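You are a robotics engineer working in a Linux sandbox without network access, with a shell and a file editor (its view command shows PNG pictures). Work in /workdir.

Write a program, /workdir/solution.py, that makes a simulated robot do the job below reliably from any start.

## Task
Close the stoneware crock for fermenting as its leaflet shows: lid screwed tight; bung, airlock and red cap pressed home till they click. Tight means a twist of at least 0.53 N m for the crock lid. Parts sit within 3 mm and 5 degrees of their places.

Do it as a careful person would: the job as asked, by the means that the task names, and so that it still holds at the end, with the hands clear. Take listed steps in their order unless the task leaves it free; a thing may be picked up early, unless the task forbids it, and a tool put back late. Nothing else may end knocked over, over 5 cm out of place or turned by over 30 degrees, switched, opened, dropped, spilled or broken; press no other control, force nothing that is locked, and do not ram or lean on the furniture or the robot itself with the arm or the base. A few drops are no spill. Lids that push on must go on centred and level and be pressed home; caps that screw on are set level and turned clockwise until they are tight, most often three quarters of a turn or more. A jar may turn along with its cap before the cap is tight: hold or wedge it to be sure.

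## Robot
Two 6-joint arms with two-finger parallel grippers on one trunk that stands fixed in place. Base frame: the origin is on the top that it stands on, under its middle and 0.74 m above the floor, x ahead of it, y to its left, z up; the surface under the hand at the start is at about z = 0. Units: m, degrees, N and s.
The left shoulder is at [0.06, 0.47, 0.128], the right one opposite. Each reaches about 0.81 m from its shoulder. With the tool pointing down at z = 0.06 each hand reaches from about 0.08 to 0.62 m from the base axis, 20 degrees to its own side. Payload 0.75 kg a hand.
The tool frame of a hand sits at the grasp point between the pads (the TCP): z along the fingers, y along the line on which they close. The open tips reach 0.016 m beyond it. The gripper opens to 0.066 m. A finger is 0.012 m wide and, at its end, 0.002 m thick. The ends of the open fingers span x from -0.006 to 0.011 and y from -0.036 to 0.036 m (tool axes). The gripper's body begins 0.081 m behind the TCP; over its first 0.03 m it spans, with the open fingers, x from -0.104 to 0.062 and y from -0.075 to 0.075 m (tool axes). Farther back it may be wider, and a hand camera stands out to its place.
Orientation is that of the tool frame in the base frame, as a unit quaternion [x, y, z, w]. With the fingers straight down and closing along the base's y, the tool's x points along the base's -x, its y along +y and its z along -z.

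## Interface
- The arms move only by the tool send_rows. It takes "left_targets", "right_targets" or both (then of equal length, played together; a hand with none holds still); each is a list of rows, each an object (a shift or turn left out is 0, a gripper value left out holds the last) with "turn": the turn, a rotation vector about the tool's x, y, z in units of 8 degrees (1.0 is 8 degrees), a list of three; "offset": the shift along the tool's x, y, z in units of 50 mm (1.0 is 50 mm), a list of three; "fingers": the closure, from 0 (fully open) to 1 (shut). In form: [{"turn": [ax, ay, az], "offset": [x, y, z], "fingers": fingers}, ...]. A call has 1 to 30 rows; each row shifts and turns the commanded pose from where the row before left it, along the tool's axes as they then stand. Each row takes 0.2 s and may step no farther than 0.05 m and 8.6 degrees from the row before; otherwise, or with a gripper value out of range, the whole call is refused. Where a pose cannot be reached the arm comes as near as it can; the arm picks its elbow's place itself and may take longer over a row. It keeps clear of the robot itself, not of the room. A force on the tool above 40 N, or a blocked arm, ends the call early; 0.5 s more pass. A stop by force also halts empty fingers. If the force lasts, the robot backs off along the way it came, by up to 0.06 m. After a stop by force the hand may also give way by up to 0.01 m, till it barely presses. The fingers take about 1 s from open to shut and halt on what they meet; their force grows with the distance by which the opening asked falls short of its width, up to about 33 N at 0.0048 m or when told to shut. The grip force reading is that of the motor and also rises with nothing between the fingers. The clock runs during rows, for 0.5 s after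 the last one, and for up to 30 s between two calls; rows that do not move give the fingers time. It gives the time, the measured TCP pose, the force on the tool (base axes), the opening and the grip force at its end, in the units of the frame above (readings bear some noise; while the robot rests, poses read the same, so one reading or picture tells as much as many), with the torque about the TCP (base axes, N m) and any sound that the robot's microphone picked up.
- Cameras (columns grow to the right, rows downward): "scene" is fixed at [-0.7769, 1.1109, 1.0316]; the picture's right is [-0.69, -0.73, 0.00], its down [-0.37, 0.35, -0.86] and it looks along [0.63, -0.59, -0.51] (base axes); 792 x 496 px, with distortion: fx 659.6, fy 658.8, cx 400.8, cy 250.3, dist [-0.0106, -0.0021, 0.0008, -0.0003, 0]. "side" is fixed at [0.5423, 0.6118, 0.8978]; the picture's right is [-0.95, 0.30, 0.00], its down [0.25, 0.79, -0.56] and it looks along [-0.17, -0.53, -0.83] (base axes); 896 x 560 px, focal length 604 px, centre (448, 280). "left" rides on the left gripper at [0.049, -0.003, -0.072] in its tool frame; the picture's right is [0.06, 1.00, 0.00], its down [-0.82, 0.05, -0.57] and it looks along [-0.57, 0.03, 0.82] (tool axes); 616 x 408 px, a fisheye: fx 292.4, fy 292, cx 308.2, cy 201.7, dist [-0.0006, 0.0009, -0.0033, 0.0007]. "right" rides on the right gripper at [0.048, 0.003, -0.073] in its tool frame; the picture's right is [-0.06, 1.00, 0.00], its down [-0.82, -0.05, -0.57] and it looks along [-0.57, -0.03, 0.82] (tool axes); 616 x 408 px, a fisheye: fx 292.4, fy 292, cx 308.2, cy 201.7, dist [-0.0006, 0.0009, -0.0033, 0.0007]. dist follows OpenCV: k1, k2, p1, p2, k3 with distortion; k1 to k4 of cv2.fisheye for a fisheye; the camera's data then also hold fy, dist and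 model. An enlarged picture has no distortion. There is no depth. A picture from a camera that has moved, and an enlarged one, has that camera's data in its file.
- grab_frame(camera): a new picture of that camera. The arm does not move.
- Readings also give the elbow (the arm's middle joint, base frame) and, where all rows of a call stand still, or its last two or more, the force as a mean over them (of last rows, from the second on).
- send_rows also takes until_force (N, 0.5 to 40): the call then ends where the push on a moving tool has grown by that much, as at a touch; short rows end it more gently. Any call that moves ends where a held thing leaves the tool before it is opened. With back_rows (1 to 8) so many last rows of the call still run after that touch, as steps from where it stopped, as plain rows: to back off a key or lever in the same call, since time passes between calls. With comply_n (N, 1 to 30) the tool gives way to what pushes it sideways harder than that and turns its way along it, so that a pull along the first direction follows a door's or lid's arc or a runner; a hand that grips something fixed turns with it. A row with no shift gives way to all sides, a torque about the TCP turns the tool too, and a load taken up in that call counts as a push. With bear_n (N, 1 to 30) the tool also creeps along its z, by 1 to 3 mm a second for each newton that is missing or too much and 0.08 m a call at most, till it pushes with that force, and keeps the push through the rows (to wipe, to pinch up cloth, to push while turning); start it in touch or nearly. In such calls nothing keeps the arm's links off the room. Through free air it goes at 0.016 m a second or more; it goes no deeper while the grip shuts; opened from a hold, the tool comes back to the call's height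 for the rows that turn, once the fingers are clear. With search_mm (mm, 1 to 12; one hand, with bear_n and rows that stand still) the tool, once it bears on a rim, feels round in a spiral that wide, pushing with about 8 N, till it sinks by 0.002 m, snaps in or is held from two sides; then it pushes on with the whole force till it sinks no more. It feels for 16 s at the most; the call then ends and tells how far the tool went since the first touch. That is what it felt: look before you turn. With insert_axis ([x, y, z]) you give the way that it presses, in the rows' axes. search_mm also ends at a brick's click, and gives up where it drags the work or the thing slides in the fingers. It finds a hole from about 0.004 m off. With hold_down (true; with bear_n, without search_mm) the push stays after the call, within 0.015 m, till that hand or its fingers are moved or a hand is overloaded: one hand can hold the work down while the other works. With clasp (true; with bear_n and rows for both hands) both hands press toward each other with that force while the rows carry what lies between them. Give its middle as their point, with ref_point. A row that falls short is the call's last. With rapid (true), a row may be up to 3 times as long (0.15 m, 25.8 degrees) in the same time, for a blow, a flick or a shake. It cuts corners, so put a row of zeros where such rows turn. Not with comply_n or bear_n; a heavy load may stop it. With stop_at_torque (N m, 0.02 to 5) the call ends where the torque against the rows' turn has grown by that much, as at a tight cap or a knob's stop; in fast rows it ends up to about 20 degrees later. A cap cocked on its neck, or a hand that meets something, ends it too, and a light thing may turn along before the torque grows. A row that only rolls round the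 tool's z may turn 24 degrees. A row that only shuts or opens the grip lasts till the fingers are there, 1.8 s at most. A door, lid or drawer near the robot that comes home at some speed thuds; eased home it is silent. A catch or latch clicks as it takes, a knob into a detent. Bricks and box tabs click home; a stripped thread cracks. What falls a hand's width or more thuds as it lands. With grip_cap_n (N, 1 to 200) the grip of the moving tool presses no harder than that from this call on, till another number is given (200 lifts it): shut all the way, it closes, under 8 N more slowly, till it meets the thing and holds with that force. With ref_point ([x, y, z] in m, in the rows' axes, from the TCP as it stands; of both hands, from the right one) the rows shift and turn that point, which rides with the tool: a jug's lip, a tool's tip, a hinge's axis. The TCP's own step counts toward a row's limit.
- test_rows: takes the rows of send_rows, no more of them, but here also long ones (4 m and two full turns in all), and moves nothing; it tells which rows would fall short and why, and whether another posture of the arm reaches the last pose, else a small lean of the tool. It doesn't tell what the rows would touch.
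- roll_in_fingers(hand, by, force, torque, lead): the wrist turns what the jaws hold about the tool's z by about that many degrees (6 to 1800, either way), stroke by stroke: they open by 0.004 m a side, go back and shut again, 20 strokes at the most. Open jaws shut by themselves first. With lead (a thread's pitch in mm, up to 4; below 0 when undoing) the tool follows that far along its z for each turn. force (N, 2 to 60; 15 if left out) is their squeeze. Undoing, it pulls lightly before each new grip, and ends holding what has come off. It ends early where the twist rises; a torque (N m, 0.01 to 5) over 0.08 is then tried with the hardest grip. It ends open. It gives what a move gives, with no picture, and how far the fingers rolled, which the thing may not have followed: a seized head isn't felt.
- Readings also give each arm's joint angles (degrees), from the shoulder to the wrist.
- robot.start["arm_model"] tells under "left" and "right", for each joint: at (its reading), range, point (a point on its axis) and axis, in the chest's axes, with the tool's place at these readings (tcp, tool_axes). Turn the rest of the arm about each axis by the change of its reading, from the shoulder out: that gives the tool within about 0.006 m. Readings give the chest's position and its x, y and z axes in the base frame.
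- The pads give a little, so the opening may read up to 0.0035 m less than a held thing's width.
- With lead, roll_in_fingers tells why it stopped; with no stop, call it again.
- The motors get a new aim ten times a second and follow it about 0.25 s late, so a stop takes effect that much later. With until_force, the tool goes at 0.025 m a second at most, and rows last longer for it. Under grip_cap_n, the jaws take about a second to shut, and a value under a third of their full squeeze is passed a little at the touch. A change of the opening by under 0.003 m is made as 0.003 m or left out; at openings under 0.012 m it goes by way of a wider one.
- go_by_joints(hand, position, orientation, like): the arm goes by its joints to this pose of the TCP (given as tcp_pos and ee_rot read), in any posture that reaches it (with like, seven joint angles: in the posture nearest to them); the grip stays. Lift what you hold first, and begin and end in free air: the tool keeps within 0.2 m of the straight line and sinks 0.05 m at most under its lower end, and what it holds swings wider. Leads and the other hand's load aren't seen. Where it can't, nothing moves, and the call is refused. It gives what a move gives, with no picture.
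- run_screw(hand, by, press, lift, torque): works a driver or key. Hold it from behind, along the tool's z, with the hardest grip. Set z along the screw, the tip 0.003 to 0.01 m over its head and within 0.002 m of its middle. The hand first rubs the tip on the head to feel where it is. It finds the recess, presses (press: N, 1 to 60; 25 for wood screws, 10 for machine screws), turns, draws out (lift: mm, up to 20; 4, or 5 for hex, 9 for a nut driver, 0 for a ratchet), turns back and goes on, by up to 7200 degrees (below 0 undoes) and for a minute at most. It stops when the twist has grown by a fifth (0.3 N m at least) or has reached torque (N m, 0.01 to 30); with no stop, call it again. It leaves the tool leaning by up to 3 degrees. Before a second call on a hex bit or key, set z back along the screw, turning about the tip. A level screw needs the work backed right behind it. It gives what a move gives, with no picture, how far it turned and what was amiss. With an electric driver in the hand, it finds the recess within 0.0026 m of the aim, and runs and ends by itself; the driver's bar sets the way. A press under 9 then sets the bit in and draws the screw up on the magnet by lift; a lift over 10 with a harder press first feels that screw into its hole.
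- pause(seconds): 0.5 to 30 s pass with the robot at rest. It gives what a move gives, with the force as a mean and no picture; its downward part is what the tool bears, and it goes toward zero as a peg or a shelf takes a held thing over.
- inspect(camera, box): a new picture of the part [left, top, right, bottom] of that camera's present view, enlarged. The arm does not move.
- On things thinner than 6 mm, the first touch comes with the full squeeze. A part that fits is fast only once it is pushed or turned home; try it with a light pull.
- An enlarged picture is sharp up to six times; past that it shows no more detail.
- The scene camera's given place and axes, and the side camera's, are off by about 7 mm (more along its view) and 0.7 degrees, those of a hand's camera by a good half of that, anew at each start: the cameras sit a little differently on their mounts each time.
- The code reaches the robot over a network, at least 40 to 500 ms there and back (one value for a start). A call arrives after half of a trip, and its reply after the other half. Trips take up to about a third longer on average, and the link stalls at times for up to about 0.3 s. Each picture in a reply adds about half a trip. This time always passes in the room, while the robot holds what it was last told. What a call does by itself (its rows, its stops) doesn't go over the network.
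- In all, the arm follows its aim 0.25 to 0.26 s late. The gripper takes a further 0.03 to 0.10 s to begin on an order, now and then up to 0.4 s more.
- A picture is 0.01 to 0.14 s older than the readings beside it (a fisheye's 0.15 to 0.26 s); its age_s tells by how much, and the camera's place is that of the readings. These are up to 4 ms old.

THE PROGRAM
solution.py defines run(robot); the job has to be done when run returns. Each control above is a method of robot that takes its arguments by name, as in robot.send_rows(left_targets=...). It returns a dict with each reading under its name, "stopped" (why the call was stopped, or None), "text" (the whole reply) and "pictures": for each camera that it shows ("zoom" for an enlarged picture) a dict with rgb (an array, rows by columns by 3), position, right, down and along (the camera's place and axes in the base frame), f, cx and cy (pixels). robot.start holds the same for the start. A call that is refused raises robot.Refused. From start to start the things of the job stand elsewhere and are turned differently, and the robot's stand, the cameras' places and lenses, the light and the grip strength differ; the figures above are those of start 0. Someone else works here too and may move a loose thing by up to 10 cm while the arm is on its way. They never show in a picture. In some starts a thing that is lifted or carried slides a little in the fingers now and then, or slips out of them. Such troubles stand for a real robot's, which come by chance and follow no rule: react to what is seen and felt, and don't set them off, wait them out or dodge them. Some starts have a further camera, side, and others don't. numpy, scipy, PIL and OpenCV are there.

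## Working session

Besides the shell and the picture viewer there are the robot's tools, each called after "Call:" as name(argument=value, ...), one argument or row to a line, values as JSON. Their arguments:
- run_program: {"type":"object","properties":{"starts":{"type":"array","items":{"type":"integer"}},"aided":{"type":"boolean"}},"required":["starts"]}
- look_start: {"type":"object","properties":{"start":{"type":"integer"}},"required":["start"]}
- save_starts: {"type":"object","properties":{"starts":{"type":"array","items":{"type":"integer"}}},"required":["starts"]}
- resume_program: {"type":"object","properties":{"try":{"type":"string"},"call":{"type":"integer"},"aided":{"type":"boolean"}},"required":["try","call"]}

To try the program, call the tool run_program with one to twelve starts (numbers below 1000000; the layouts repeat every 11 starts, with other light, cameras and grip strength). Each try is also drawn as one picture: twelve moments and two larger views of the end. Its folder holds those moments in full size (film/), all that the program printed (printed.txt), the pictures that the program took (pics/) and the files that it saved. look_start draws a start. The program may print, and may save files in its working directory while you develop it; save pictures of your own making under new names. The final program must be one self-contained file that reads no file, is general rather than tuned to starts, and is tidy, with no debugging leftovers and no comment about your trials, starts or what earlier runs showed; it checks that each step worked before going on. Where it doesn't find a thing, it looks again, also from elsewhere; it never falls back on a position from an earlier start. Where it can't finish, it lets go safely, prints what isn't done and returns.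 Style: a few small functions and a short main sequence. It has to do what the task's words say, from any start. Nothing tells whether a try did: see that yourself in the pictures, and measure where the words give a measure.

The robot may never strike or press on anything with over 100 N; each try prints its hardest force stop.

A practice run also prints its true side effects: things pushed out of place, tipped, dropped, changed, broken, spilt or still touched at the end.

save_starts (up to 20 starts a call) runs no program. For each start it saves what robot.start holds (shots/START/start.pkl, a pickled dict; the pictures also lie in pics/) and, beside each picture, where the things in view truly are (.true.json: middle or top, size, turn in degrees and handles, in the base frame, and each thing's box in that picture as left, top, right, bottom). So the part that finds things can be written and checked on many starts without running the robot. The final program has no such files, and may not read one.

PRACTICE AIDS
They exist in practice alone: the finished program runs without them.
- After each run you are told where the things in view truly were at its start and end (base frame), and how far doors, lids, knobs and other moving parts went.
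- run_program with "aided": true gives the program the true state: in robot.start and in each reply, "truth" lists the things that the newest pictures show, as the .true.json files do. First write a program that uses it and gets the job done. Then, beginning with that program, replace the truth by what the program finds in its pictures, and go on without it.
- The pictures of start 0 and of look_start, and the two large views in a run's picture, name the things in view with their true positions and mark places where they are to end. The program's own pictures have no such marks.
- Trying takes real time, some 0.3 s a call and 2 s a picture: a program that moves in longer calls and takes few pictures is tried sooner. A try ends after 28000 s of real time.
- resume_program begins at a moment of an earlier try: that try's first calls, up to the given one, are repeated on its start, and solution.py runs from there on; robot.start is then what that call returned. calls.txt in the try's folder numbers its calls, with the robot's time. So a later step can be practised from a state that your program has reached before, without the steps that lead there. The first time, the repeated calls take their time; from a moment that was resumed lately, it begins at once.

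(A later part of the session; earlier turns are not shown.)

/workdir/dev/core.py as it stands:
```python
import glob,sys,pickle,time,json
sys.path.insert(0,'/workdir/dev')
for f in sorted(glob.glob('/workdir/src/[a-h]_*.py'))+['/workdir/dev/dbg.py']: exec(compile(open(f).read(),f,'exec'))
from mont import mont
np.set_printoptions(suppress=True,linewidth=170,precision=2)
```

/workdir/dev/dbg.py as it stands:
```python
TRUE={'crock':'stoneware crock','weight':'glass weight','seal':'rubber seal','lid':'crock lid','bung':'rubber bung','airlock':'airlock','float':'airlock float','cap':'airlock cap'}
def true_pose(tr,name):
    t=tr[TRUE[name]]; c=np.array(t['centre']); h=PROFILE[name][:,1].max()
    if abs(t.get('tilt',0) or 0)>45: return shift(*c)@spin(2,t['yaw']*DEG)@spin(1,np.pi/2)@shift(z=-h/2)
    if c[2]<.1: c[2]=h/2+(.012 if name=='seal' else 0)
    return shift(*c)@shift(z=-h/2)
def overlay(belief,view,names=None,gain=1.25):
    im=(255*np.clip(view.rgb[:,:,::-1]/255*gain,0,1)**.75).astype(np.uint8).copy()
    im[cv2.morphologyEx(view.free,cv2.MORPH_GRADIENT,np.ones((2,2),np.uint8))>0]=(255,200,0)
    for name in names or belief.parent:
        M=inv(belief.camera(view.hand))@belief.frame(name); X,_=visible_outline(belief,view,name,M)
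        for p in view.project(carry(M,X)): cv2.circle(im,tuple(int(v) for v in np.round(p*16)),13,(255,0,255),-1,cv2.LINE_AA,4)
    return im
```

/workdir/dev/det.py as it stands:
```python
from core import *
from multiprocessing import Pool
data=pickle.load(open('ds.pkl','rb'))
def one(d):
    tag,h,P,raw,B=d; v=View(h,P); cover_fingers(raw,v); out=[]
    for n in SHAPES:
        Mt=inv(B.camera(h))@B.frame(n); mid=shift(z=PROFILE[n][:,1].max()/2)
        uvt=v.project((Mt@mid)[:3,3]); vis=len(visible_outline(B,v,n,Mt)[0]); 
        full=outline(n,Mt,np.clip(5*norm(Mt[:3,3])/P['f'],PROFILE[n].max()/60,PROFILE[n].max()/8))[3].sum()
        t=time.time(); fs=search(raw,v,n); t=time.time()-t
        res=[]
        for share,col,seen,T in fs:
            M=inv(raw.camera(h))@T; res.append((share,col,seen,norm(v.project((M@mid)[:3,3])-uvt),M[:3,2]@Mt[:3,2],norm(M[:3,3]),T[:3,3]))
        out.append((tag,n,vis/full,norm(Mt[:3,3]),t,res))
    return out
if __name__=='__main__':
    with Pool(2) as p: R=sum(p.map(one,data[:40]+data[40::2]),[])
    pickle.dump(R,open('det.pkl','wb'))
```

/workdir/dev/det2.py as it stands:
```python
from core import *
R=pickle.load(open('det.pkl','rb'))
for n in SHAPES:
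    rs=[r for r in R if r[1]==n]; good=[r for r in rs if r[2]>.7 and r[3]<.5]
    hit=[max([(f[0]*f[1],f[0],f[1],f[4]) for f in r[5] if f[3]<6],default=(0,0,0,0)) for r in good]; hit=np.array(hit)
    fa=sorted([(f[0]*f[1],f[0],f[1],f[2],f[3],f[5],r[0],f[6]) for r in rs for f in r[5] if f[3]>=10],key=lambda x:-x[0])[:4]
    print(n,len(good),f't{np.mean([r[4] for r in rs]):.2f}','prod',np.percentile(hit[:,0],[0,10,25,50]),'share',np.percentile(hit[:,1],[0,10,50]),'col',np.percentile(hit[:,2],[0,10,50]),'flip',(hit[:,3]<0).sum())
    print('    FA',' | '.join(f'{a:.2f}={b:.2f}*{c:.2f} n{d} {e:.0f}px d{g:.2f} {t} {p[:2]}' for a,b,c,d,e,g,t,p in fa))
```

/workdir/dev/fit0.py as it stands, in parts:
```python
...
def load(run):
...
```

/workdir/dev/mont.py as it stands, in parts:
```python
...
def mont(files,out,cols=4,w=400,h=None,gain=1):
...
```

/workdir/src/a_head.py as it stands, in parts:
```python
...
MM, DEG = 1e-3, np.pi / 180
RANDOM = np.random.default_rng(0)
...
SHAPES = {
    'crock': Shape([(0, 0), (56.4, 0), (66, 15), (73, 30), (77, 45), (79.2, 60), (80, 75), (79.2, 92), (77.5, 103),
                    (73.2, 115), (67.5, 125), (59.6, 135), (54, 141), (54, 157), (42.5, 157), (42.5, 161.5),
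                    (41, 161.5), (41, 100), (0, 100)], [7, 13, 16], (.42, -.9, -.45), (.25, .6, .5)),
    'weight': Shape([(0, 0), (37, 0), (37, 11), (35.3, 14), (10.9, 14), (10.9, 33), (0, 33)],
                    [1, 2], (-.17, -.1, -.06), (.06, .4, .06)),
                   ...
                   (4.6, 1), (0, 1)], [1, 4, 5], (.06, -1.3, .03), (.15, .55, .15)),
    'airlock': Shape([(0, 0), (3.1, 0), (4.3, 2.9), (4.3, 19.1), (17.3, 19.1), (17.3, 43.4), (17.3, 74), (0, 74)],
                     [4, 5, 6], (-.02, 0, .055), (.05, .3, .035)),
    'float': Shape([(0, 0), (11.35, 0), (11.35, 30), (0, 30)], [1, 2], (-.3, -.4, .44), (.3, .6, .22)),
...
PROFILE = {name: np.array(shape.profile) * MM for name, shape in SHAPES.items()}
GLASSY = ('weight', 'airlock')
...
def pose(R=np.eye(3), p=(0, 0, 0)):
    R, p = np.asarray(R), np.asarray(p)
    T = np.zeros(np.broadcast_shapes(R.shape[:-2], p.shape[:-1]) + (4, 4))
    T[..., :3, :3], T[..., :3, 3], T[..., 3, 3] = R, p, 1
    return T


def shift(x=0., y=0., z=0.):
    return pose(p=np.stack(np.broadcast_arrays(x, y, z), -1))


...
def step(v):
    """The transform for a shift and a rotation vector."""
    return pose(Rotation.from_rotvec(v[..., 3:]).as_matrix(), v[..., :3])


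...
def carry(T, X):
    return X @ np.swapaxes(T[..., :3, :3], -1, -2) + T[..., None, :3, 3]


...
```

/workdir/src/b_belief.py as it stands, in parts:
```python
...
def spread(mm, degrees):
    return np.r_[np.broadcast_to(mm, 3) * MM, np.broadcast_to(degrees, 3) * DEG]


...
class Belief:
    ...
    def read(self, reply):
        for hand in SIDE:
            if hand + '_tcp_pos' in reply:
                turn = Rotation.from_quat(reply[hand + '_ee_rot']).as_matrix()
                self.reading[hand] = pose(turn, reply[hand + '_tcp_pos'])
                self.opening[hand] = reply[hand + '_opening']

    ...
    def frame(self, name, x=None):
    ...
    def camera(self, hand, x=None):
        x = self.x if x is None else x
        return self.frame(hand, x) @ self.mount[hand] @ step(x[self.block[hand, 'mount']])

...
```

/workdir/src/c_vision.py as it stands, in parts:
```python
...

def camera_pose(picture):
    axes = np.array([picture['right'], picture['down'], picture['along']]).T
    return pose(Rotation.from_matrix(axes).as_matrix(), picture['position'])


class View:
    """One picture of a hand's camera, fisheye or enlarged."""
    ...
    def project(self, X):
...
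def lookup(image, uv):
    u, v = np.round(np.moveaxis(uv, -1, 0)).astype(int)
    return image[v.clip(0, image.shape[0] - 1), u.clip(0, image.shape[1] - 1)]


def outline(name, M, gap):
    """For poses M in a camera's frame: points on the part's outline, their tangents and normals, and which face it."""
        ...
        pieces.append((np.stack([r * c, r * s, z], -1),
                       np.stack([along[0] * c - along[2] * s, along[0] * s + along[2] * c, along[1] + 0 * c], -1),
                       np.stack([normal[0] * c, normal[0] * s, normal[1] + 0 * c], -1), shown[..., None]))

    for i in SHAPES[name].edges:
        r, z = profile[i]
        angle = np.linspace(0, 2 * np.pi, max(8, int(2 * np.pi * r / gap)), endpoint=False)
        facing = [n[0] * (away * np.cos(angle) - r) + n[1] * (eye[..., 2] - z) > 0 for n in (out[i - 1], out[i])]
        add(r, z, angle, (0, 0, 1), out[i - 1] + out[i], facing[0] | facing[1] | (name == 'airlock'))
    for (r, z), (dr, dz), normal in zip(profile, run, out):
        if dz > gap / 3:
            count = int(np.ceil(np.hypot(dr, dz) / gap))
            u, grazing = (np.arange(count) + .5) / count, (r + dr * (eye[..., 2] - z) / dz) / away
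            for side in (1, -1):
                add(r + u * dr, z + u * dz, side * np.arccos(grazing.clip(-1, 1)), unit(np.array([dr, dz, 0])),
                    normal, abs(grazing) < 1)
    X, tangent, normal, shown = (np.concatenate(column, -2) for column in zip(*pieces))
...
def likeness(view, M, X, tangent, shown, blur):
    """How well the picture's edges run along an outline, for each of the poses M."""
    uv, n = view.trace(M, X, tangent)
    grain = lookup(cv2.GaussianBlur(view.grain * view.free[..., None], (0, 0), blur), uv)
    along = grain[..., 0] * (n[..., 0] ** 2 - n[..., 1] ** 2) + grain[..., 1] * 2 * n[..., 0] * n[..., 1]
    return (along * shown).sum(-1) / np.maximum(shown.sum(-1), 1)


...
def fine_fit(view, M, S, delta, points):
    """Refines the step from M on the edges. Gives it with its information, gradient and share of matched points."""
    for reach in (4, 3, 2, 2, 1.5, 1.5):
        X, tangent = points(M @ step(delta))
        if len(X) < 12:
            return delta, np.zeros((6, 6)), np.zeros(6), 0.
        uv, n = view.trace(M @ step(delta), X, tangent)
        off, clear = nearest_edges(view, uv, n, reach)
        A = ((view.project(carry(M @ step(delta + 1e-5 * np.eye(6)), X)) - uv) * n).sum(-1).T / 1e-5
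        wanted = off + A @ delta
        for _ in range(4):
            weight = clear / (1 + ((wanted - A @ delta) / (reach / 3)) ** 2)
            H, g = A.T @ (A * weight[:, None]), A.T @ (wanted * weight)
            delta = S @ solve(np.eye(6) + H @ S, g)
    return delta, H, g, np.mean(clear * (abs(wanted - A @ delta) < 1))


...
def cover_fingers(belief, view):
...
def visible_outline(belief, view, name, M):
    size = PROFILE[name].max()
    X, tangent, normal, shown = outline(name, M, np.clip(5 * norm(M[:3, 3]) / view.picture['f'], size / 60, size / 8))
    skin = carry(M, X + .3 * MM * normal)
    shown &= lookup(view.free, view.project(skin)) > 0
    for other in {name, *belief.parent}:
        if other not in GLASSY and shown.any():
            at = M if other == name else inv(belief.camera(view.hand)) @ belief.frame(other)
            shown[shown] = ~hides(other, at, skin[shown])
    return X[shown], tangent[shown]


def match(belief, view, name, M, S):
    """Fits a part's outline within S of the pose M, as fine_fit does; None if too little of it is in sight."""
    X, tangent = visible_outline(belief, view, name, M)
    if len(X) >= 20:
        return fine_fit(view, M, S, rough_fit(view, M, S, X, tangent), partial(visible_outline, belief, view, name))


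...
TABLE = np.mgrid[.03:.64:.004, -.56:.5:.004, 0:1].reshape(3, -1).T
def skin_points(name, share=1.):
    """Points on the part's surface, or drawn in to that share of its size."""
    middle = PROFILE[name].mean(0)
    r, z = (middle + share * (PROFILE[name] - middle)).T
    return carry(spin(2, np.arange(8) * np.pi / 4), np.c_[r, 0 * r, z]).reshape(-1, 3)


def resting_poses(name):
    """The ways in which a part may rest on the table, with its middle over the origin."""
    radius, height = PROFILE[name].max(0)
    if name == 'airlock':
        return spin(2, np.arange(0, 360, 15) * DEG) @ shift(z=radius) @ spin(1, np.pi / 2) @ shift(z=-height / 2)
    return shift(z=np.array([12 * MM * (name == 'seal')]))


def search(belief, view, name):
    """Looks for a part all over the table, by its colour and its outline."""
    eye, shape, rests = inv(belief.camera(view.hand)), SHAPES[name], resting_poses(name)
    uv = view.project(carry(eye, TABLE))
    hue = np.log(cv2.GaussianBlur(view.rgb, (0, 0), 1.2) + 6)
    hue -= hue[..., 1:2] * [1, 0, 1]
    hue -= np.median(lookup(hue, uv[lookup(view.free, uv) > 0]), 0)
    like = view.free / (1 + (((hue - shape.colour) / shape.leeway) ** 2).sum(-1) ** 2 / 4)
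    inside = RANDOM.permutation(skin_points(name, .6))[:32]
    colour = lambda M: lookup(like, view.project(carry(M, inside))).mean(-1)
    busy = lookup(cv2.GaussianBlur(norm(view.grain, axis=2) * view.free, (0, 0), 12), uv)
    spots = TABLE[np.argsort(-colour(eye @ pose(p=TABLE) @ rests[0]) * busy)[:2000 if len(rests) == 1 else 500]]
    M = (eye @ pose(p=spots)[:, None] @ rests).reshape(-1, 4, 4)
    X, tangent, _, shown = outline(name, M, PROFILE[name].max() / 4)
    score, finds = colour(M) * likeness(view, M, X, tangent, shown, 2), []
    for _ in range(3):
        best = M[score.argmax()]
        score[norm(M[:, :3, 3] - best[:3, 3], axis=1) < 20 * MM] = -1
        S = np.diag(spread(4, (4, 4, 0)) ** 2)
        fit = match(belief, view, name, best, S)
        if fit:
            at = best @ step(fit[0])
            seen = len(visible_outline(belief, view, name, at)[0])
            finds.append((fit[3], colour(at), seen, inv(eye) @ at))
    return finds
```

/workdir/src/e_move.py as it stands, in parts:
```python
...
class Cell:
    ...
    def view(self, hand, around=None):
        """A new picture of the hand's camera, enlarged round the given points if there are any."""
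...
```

View /workdir/pics/m.png

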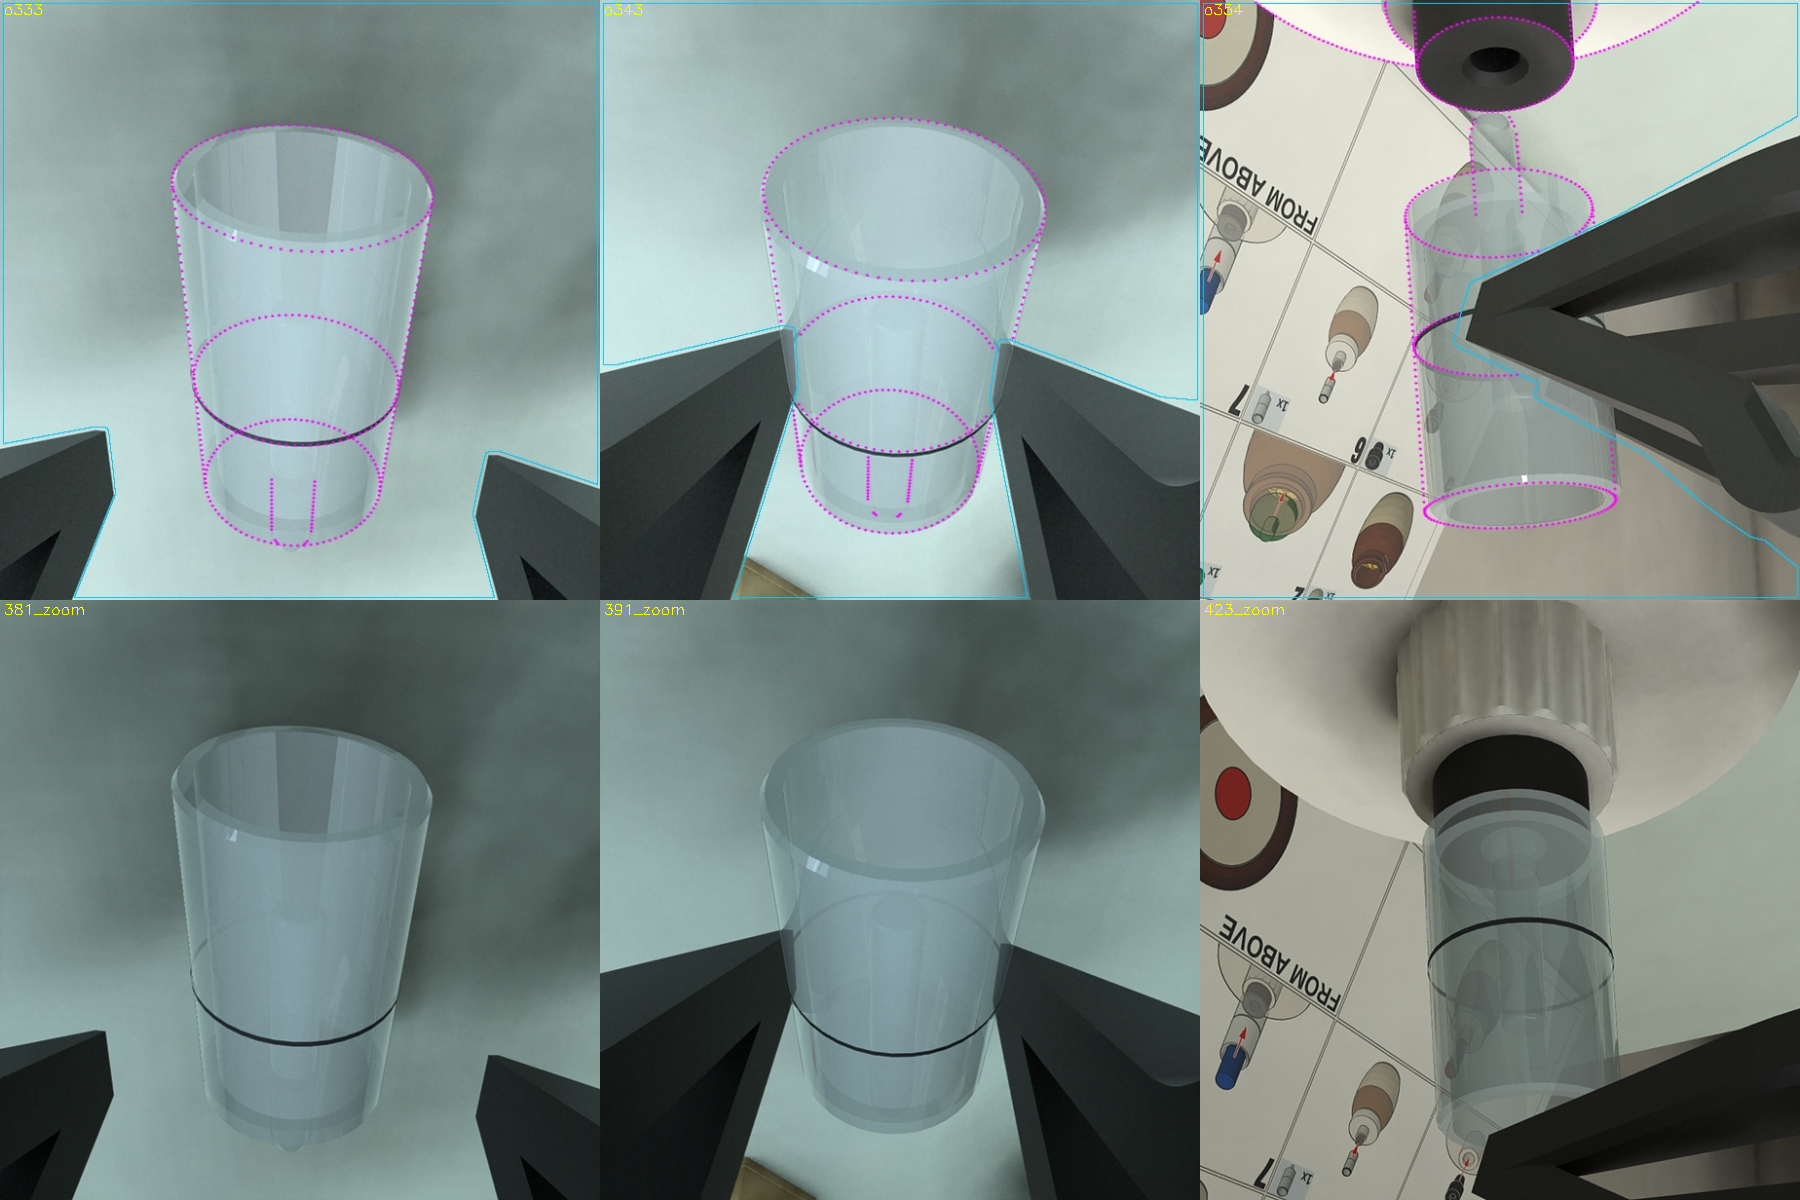

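```bash
cd /workdir; python3 - <<'E'
s=open('src/a_head.py').read()
s=s.replace("""(17.3, 19.1), (17.3, 43.4), (17.3, 74), (0, 74)],
                     [4, 5, 6], (""","""(17.3, 19.1), (17.3, 43), (17.3, 43.9), (17.3, 74),
                      (14.9, 74), (14.9, 22), (0, 22)], [1, 4, 5, 6, 7, 8], (""")
open('src/a_head.py','w').write(s)
s=open('src/c_vision.py').read()
s=s.replace("facing[0] | facing[1] | (name == 'airlock'))","facing[0] | facing[1])")
s=s.replace("if other not in GLASSY and shown.any():","if (other == name or other not in GLASSY) and shown.any():")
s=s.replace("score[norm(M[:, :3, 3] - best[:3, 3], axis=1) < 20 * MM] = -1","score[(norm(M[:, :3, 3] - best[:3, 3], axis=1) < 20 * MM) & (M[:, :3, 2] @ best[:3, 2] > .9)] = -1")
s=s.replace("for _ in range(3):\n        best = M","for _ in range(5):\n        best = M")
open('src/c_vision.py','w').write(s)
E
cd dev; sed -i 's/for n in SHAPES:$/for n in (sys.argv[1:] or SHAPES):/' det.py det2.py; python3 det.py airlock weight; python3 det2.py airlock weight; python3 - <<'E'
from core import *
R=pickle.load(open('det.pkl','rb'))
for r in R:
    if r[1]=='airlock' and r[2]>.55 and r[3]<.5: print(r[0],f'{r[3]:.2f}',' '.join(f"{'*' if f[3]<5 and f[4]>.95 else ''}{f[0]:.2f}x{f[1]:.1f}({f[3]:.0f},{f[4]:.1f})" for f in r[5]))
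E
```

```text
airlock 44 t0.43 prod [0.   0.23 0.39 0.51] share [0.   0.32 0.56] col [0.   0.73 0.9 ] flip 5
    FA 0.48=0.55*0.88 n50 11px d0.83 c1l14 [ 0.1  -0.35] | 0.46=0.54*0.85 n58 12px d0.51 c8l10 [ 0.24 -0.1 ] | 0.45=0.50*0.89 n68 18px d0.42 s13r [ 0.37 -0.41] | 0.44=0.46*0.96 n86 12px d0.35 s6r [ 0.24 -0.07]
weight 43 t0.27 prod [0.44 0.52 0.63 0.69] share [0.52 0.63 0.75] col [0.7 0.8 0.9] flip 0
    FA 0.23=0.38*0.60 n50 16px d0.45 s14r [0.19 0.18] | 0.17=0.29*0.57 n72 13px d0.49 c8r04 [0.24 0.16] | 0.17=0.25*0.67 n65 25px d0.34 c8l16 [0.27 0.18] | 0.16=0.25*0.64 n72 16px d0.47 c8r04 [0.24 0.15]
s2r 0.40 0.59x0.9(9,-1.0) 0.42x0.8(24,-1.0) *0.67x0.7(0,1.0) 0.44x0.9(18,1.0) 0.21x0.7(23,-0.9)
s3r 0.40 0.33x0.3(149,-0.9) 0.32x0.3(146,-0.7) 0.27x0.3(156,-0.9) 0.33x0.3(151,-1.0) *0.38x0.8(1,1.0)
s4r 0.34 0.25x0.7(27,-0.1) 0.39x0.6(17,0.1) 0.31x0.8(8,-0.2) 0.45x0.7(29,-0.2) *0.60x1.0(1,1.0)
s5r 0.43 0.34x0.5(379,0.6) 0.48x0.9(11,-1.0) *0.56x0.7(3,1.0) 0.35x0.7(21,-0.1) 0.38x0.6(11,-0.2)
s6l 0.39 *0.43x0.9(1,1.0) 0.27x0.8(31,0.6) 0.20x0.7(33,-0.2) 0.27x0.7(35,0.3) 0.32x0.7(16,-0.5)
s6r 0.35 *0.60x0.9(0,1.0) 0.27x0.8(27,0.4) 0.46x1.0(12,-1.0) 0.27x0.4(59,-1.0) 0.26x0.6(21,-1.0)
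s9r 0.37 *0.60x0.9(2,1.0) 0.31x0.6(23,0.0) 0.26x0.8(10,0.9) 0.22x0.4(49,0.8) 0.42x0.7(32,0.1)
s10l 0.46 *0.55x0.8(2,1.0) 0.38x0.8(25,1.0) 0.23x0.6(57,-0.8) 0.37x0.7(18,-0.0) 0.39x0.7(39,1.0)
s10r 0.35 *0.73x1.0(0,1.0) 0.37x0.7(37,1.0) 0.46x0.6(66,1.0) 0.46x0.8(25,-0.0) 0.36x0.9(24,1.0)
s13r 0.40 0.65x1.0(9,-1.0) *0.66x0.9(1,1.0) 0.49x0.8(24,-1.0) 0.50x0.9(18,1.0) 0.29x0.9(7,-1.0)
s14r 0.41 *0.55x0.9(0,1.0) *0.52x0.8(1,1.0) 0.28x0.4(149,-0.9) 0.36x0.9(2,-0.9) 0.28x0.3(122,0.9)
s15r 0.35 0.33x0.3(193,0.8) 0.34x0.5(29,-0.2) 0.30x0.5(29,-0.4) 0.37x0.6(30,0.1) 0.45x0.5(3,-0.0)
s17l 0.41 *0.54x0.9(1,1.0) 0.36x0.7(27,0.7) 0.28x0.8(10,-0.6) 0.38x0.7(18,0.8) 0.32x0.9(13,-0.8)
s17r 0.37 0.24x0.6(56,-1.0) 0.32x0.8(26,0.4) *0.66x0.9(0,1.0) 0.25x0.6(56,-0.8) 0.23x0.4(52,-0.1)
c1r02 0.46 *0.53x1.0(1,1.0) 0.47x1.0(9,-1.0) 0.39x0.7(22,-0.0) 0.43x0.8(12,-0.1) 0.45x0.9(7,-1.0)
c1r06 0.33 *0.69x1.0(0,1.0) 0.35x0.7(28,-0.0) 0.22x0.9(5,1.0) 0.42x0.7(16,-0.1) 0.27x0.7(18,-0.5)
c1r08 0.41 *0.65x1.0(1,1.0) 0.21x0.7(20,0.0) 0.43x1.0(11,-1.0) 0.28x0.7(29,-0.3) 0.32x0.7(15,-0.0)
c1r12 0.35 *0.67x1.0(0,1.0) 0.42x0.7(24,0.0) 0.36x0.7(24,0.2) 0.24x0.7(19,0.2) 0.37x0.7(19,0.1)
c1r18 0.36 0.24x0.5(257,0.9) *0.62x0.9(0,1.0) 0.21x0.5(253,-1.0) 0.16x0.6(245,0.6) 0.16x0.6(249,-0.3)
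c1r20 0.42 *0.51x1.0(1,1.0) 0.23x0.7(25,-0.1) 0.41x0.7(20,0.2) 0.36x1.0(11,-1.0) 0.26x0.9(22,-0.0)
c1l12 0.49 0.63x0.9(8,-1.0) 0.53x0.9(3,0.9) 0.55x0.8(6,-0.3) 0.48x0.8(16,-0.5) *0.77x0.9(1,1.0)
c4r00 0.32 0.38x0.7(6,-0.0) 0.31x0.3(29,-0.1) 0.31x0.3(227,-0.9) *0.57x0.9(1,1.0) 0.25x0.8(23,-0.4)
c4r02 0.37 *0.44x0.9(2,1.0) 0.34x0.4(25,-0.1) 0.24x0.7(19,-0.0) 0.27x0.7(19,-0.3) 0.17x0.5(142,-0.1)
c4r04 0.35 0.24x0.7(5,-0.1) 0.47x0.4(17,0.1) 0.21x0.5(23,0.4) 0.24x0.7(5,-0.4) 0.31x0.6(15,-1.0)
c4r06 0.34 0.45x0.8(6,1.0) 0.38x0.4(26,-0.2) 0.33x0.8(6,1.0) 0.33x0.4(178,0.9) 0.21x0.4(283,-1.0)
c4r08 0.40 0.24x0.7(7,-0.4) 0.45x1.0(12,-1.0) 0.43x0.8(18,1.0) *0.50x0.9(0,1.0) 0.22x0.8(18,0.4)
c4r10 0.33 0.33x0.8(7,-0.0) 0.26x0.8(4,0.1) 0.27x0.8(22,-0.2) 0.33x0.6(29,-0.2) 0.30x0.4(22,-0.0)
c4r12 0.34 0.16x0.8(8,-0.4) 0.25x0.3(185,-0.9) 0.28x0.7(6,-0.1) 0.17x0.8(18,0.4) 0.26x0.2(186,-0.8)
c4r14 0.38 0.38x0.8(3,-0.0) 0.21x0.8(16,-0.3) 0.41x0.5(25,-0.2) 0.26x0.8(3,0.2) 0.25x0.4(162,-0.2)
c4r16 0.39 0.54x0.2(36,-0.1) 0.40x0.7(4,-0.2) 0.23x0.3(219,-0.9) 0.39x0.5(25,-0.3) 0.38x0.6(15,-0.1)
c4r18 0.37 0.31x0.7(4,-0.1) 0.44x0.5(24,-0.2) 0.30x0.7(35,-0.2) 0.37x0.5(107,0.3) 0.28x0.4(146,0.1)
c4r20 0.34 0.21x0.8(0,0.1) 0.26x0.8(5,-0.2) 0.35x0.5(22,-0.0) 0.36x0.4(18,0.1) 0.30x0.4(28,-0.1)
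c8r00 0.35 *0.70x1.0(1,1.0) 0.48x0.7(24,0.0) 0.30x0.9(27,0.0) 0.26x0.6(56,0.1) 0.28x0.6(53,0.6)
c8r02 0.49 *0.56x1.0(1,1.0) 0.48x0.9(5,-1.0) 0.34x0.7(26,-0.2) 0.19x0.4(40,0.1) 0.44x0.8(11,-1.0)
c8r04 0.35 *0.79x0.9(0,1.0) 0.42x0.6(25,0.0) 0.23x0.9(23,0.1) 0.35x0.7(29,-0.0) 0.24x0.6(57,0.1)
c8r06 0.36 *0.74x0.9(0,1.0) 0.31x0.6(25,-0.2) 0.45x0.6(19,0.0) 0.20x0.4(150,0.6) 0.29x0.8(19,0.2)
c8r10 0.37 *0.67x1.0(0,1.0) 0.48x0.7(24,0.0) 0.19x0.6(56,0.0) 0.37x0.7(29,-0.0) 0.27x0.6(54,0.5)
c8r12 0.40 *0.68x0.9(0,1.0) 0.37x0.7(20,0.0) 0.30x0.4(46,0.3) 0.39x0.9(17,-0.1) 0.43x0.8(11,-1.0)
c8r14 0.41 *0.83x0.9(0,1.0) 0.46x0.6(21,0.0) 0.26x0.9(20,0.1) 0.27x0.5(50,0.0) 0.47x0.7(27,-0.0)
c8r16 0.39 *0.65x1.0(2,1.0) 0.19x0.8(27,0.0) 0.33x0.6(51,0.3) 0.36x0.6(38,0.9) 0.32x0.7(22,0.1)
c8r18 0.39 *0.61x1.0(1,1.0) 0.42x0.6(25,-0.1) 0.44x0.6(45,1.0) 0.41x0.9(20,0.1) 0.46x0.7(26,-0.1)
c8r20 0.40 *0.62x0.9(0,1.0) 0.41x0.6(37,0.9) 0.26x0.5(47,0.1) 0.31x0.8(28,0.1) 0.44x0.3(67,0.9)
c8l00 0.49 0.45x0.8(12,-1.0) *0.48x0.9(2,1.0) 0.18x0.6(24,0.8) 0.33x0.7(7,0.0) 0.22x0.6(144,1.0)
c8l02 0.42 *0.46x0.9(2,1.0) 0.26x0.7(24,-0.0) 0.39x0.6(11,0.0) 0.36x0.4(56,0.9) 0.25x0.6(10,-0.3)
c8l10 0.49 0.41x0.8(6,-0.0) 0.39x0.6(25,0.8) 0.25x0.6(22,-0.5) *0.50x0.8(3,1.0) 0.54x0.9(12,-1.0)
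c8l12 0.43 *0.58x0.9(1,1.0) 0.38x0.7(13,-1.0) 0.28x0.8(17,-0.2) *0.48x0.8(5,1.0) 0.39x0.4(43,1.0)
```

```bash
cd /workdir/dev; python3 - <<'E'
from core import *
data=pickle.load(open('ds.pkl','rb')); ims=[]
for tag,h,P,raw,B in data:
    if tag in ('s4r','s15r','c4r00','c4r04','c4r10','c4r16'):
        v=View(h,P); cover_fingers(B,v); u=v.project((inv(B.camera(h))@B.frame('airlock')@shift(z=.037))[:3,3]).astype(int).clip(50,[566,358])
        for im in (overlay(B,v,gain=1),P['rgb'][:,:,::-1]): ims.append(np.ascontiguousarray(im[u[1]-50:u[1]+50,u[0]-50:u[0]+50]))
mont(ims[::2]+ims[1::2],'../pics/m.png',6,280,280)
for s in (4,15):
  for f in glob.glob(f'../shots/{s}/pics/*right.true.json'):
    d=json.load(open(f)); print([t for t in (d if isinstance(d,list) else d['things']) if t['name']=='airlock'])
E
```

```text
[{'name': 'airlock', 'centre': [0.236, -0.183, 0.017], 'size': [0.035, 0.035, 0.074], 'yaw': 99.0, 'tilt': 91, 'foot_top_z': [-0.001, 0.035], 'box': [293, 11, 364, 52]}]
[{'name': 'airlock', 'centre': [0.236, -0.183, 0.017], 'size': [0.035, 0.035, 0.074], 'yaw': 99.0, 'tilt': 91, 'foot_top_z': [-0.001, 0.035], 'box': [252, -10, 323, 30]}]
```

View /workdir/pics/m.png

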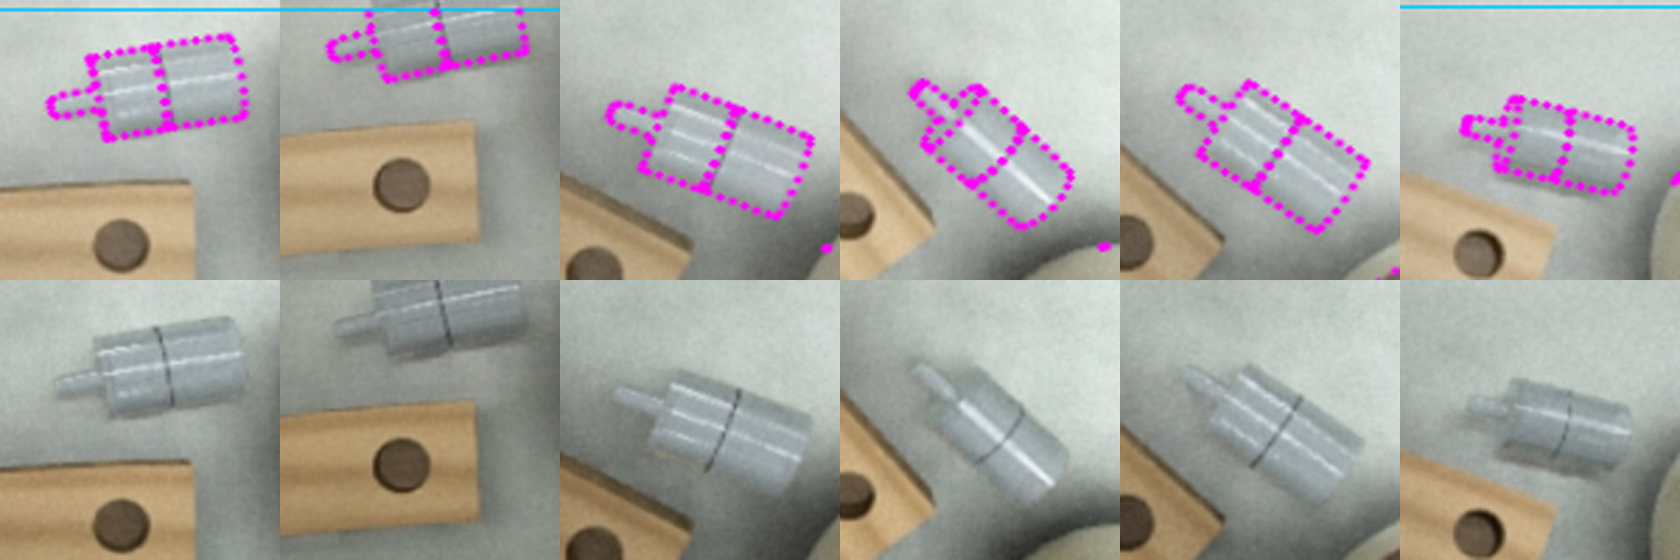

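```bash
cd /workdir; python3 - <<'E'
s=open('src/c_vision.py').read()
a=s.index("def search(")
s=s[:a]+'''def colour_map(view, table, colour, leeway):
    """How near each pixel comes to a colour (0 to 1), given pixels of which most show the bare table."""
    hue = np.log(cv2.GaussianBlur(view.rgb, (0, 0), 1.2) + 6)
    hue -= hue[..., 1:2] * [1, 0, 1]
    hue -= np.median(lookup(hue, table), 0)
    return view.free / (1 + (((hue - colour) / leeway) ** 2).sum(-1) ** 2 / 4)


def search(belief, view, name):
    """Looks for a part on all of the table in view, by colour and outline. Gives the likeliest place, if any."""
    eye, rests, size = inv(belief.camera(view.hand)), resting_poses(name), PROFILE[name].max()
    uv = view.project(carry(eye, TABLE))
    in_view = lookup(view.free, uv) > 0
    if in_view.sum() < 50:
        return None
    spots, uv, inside = pose(p=TABLE[in_view]), uv[in_view], RANDOM.permutation(skin_points(name, .75))[:48]
    like = colour_map(view, uv, SHAPES[name].colour, SHAPES[name].leeway)
    colour = lambda M: lookup(like, view.project(carry(M, inside))).mean(-1)
    scale = view.picture['f'] / np.median(norm((eye @ spots)[:, :3, 3], axis=1))
    busy = lookup(cv2.GaussianBlur(norm(view.grain, axis=2) * view.free, (0, 0), 14 * MM * scale), uv)
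    spots = spots[np.argsort(-colour(eye @ spots @ rests[0]) * busy)[:max(300, 2000 // len(rests))]]
    M = (eye @ spots[:, None] @ rests).reshape(-1, 4, 4)
    X, tangent, _, shown = outline(name, M, size / 10)
    score, finds = colour(M) ** 2 * likeness(view, M, X, tangent, shown, max(1.5, 1.8 * MM * scale)), []
    for _ in range(5):
        best = M[score.argmax()]
        score[(norm(M[:, :3, 3] - best[:3, 3], axis=1) < 12 * MM) & (M[:, :3, 2] @ best[:3, 2] > .9)] = -1
        fit = match(belief, view, name, best, np.diag(spread(4, (4, 4, 0)) ** 2))
        if fit:
            finds.append(Find(fit.share * colour(best @ step(fit.step)), inv(eye) @ best, fit))
    return max(finds, key=lambda find: find.worth, default=None)
'''
s=s.replace("def camera_pose(picture):","Fit = namedtuple('Fit', 'step H g share')\nFind = namedtuple('Find', 'worth pose fit')\n\n\ndef camera_pose(picture):")
s=s.replace("return delta, np.zeros((6, 6)), np.zeros(6), 0.","return Fit(delta, np.zeros((6, 6)), np.zeros(6), 0.)").replace("return delta, H, g, np.mean(clear * (abs(wanted - A @ delta) < 1))","return Fit(delta, H, g, np.mean(clear * (abs(wanted - A @ delta) < 1)))")
open('src/c_vision.py','w').write(s)
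s=open('dev/det.py').read()
s=s.replace("for share,col,seen,T in fs:","for share,col,seen,T in ([(fs.fit.share,fs.worth/(fs.fit.share+1e-9),0,fs.pose@step(fs.fit.step))] if fs else []):")
open('dev/det.py','w').write(s)
E
cd dev; python3 det.py; python3 det2.py; python3 - <<'E'
from core import *
R=pickle.load(open('det.pkl','rb'))
print(' '.join(r[0]+':'+' '.join(f"{'*' if f[3]<5 and f[4]>.95 else f'({f[3]:.0f},{f[4]:.1f})'}{f[0]*f[1]:.2f}" for f in r[5]) for r in R if r[1]=='airlock' and r[2]>.55 and r[3]<.5))
E
```

```text
crock 47 t0.43 prod [0.33 0.42 0.48 0.52] share [0.65 0.74 0.79] col [0.41 0.51 0.68] flip 0
    FA 0.19=0.56*0.33 n0 12px d0.36 s12l [0.27 0.02] | 0.15=0.39*0.40 n0 17px d0.42 c8r18 [ 0.33 -0.  ] | 0.11=0.31*0.34 n0 30px d0.46 c1l00 [0.26 0.04] | 0.09=0.38*0.23 n0 124px d0.60 c8r16 [0.57 0.12]
weight 43 t0.29 prod [0.39 0.5  0.6  0.69] share [0.52 0.64 0.77] col [0.67 0.81 0.88] flip 0
    FA 0.18=0.39*0.48 n0 16px d0.45 s14r [0.19 0.18] | 0.12=0.32*0.38 n0 16px d0.44 s3r [0.19 0.19] | 0.07=0.25*0.27 n0 23px d0.36 s1l [0.25 0.2 ] | 0.05=0.14*0.35 n0 19px d0.42 s18r [0.21 0.05]
seal 36 t0.32 prod [0.53 0.63 0.67 0.72] share [0.81 0.84 0.9 ] col [0.59 0.71 0.8 ] flip 0
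    FA 0.13=0.47*0.28 n0 13px d0.74 c8r08 [0.41 0.22] | 0.12=0.31*0.39 n0 33px d0.55 c8r12 [0.32 0.13] | 0.12=0.59*0.20 n0 244px d0.63 c4l16 [ 0.36 -0.24] | 0.12=0.42*0.27 n0 231px d0.63 c4l06 [ 0.28 -0.21]
lid 37 t0.32 prod [0.53 0.57 0.63 0.66] share [0.61 0.69 0.73] col [0.65 0.78 0.9 ] flip 0
    FA 0.36=0.37*0.99 n0 224px d0.77 c1r16 [0.63 0.3 ] | 0.34=0.35*0.97 n0 248px d0.72 c1r10 [0.63 0.3 ] | 0.33=0.37*0.89 n0 209px d0.62 c1r20 [0.54 0.18] | 0.33=0.41*0.78 n0 246px d0.64 c8r10 [0.53 0.24]
bung 40 t0.27 prod [0.73 0.81 0.83 0.86] share [0.85 0.87 0.92] col [0.84 0.89 0.93] flip 0
    FA 0.54=0.55*0.98 n0 103px d0.97 c1l00 [ 0.07 -0.54] | 0.44=0.48*0.92 n0 285px d0.65 c1r12 [0.58 0.11] | 0.42=0.65*0.65 n0 165px d0.52 s19r [ 0.15 -0.44] | 0.40=0.41*0.99 n0 471px d0.48 s3l [0.15 0.42]
airlock 44 t0.43 prod [0.   0.31 0.44 0.5 ] share [0.   0.38 0.56] col [0.   0.76 0.92] flip 0
    FA 0.39=0.45*0.85 n0 15px d0.51 s9l [ 0.28 -0.32] | 0.38=0.59*0.65 n0 13px d0.51 c8l10 [ 0.25 -0.1 ] | 0.27=0.42*0.65 n0 18px d0.49 c8l14 [ 0.21 -0.15] | 0.26=0.45*0.59 n0 299px d0.52 c1r00 [0.07 0.19]
float 31 t0.20 prod [0.51 0.63 0.72 0.85] share [0.79 0.86 0.94] col [0.58 0.72 0.88] flip 0
    FA 0.23=0.72*0.33 n0 363px d0.52 s1l [0.62 0.28] | 0.23=0.95*0.24 n0 371px d0.51 c1l16 [0.58 0.14] | 0.22=0.93*0.24 n0 332px d0.51 c1l02 [0.57 0.12] | 0.21=0.89*0.23 n0 330px d0.53 c1l04 [0.58 0.11]
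cap 26 t0.26 prod [0.48 0.72 0.83 0.87] share [0.92 0.93 0.95] col [0.49 0.75 0.93] flip 0
    FA 0.30=0.47*0.64 n0 378px d0.50 s1l [0.64 0.14] | 0.28=0.42*0.66 n0 237px d0.64 c1l10 [0.65 0.01] | 0.27=0.42*0.65 n0 304px d0.57 c1l02 [0.64 0.11] | 0.27=0.43*0.65 n0 376px d0.49 s12l [0.64 0.14]
s2r:(9,-1.0)0.58 s3r:*0.31 s4r:*0.50 s5r:*0.45 s6l:*0.47 s6r:*0.57 s9r:*0.66 s10l:*0.42 s10r:*0.69 s13r:(9,-1.0)0.61 s14r:*0.47 s15r:*0.24 s17l:*0.41 s17r:*0.62 c1r02:*0.51 c1r06:*0.67 c1r08:*0.63 c1r12:*0.66 c1r18:*0.52 c1r20:*0.47 c1l12:*0.68 c4r00:*0.51 c4r02:*0.37 c4r04:*0.49 c4r06:(6,1.0)0.39 c4r08:*0.44 c4r10:*0.48 c4r12:*0.41 c4r14:*0.48 c4r16:*0.32 c4r18:*0.48 c4r20:*0.39 c8r00:*0.66 c8r02:*0.68 c8r04:*0.71 c8r06:*0.68 c8r10:*0.66 c8r12:*0.62 c8r14:*0.67 c8r16:*0.68 c8r18:*0.63 c8r20:*0.57 c8l00:*0.60 c8l02:*0.49 c8l10:(13,-1.0)0.38 c8l12:*0.61
```

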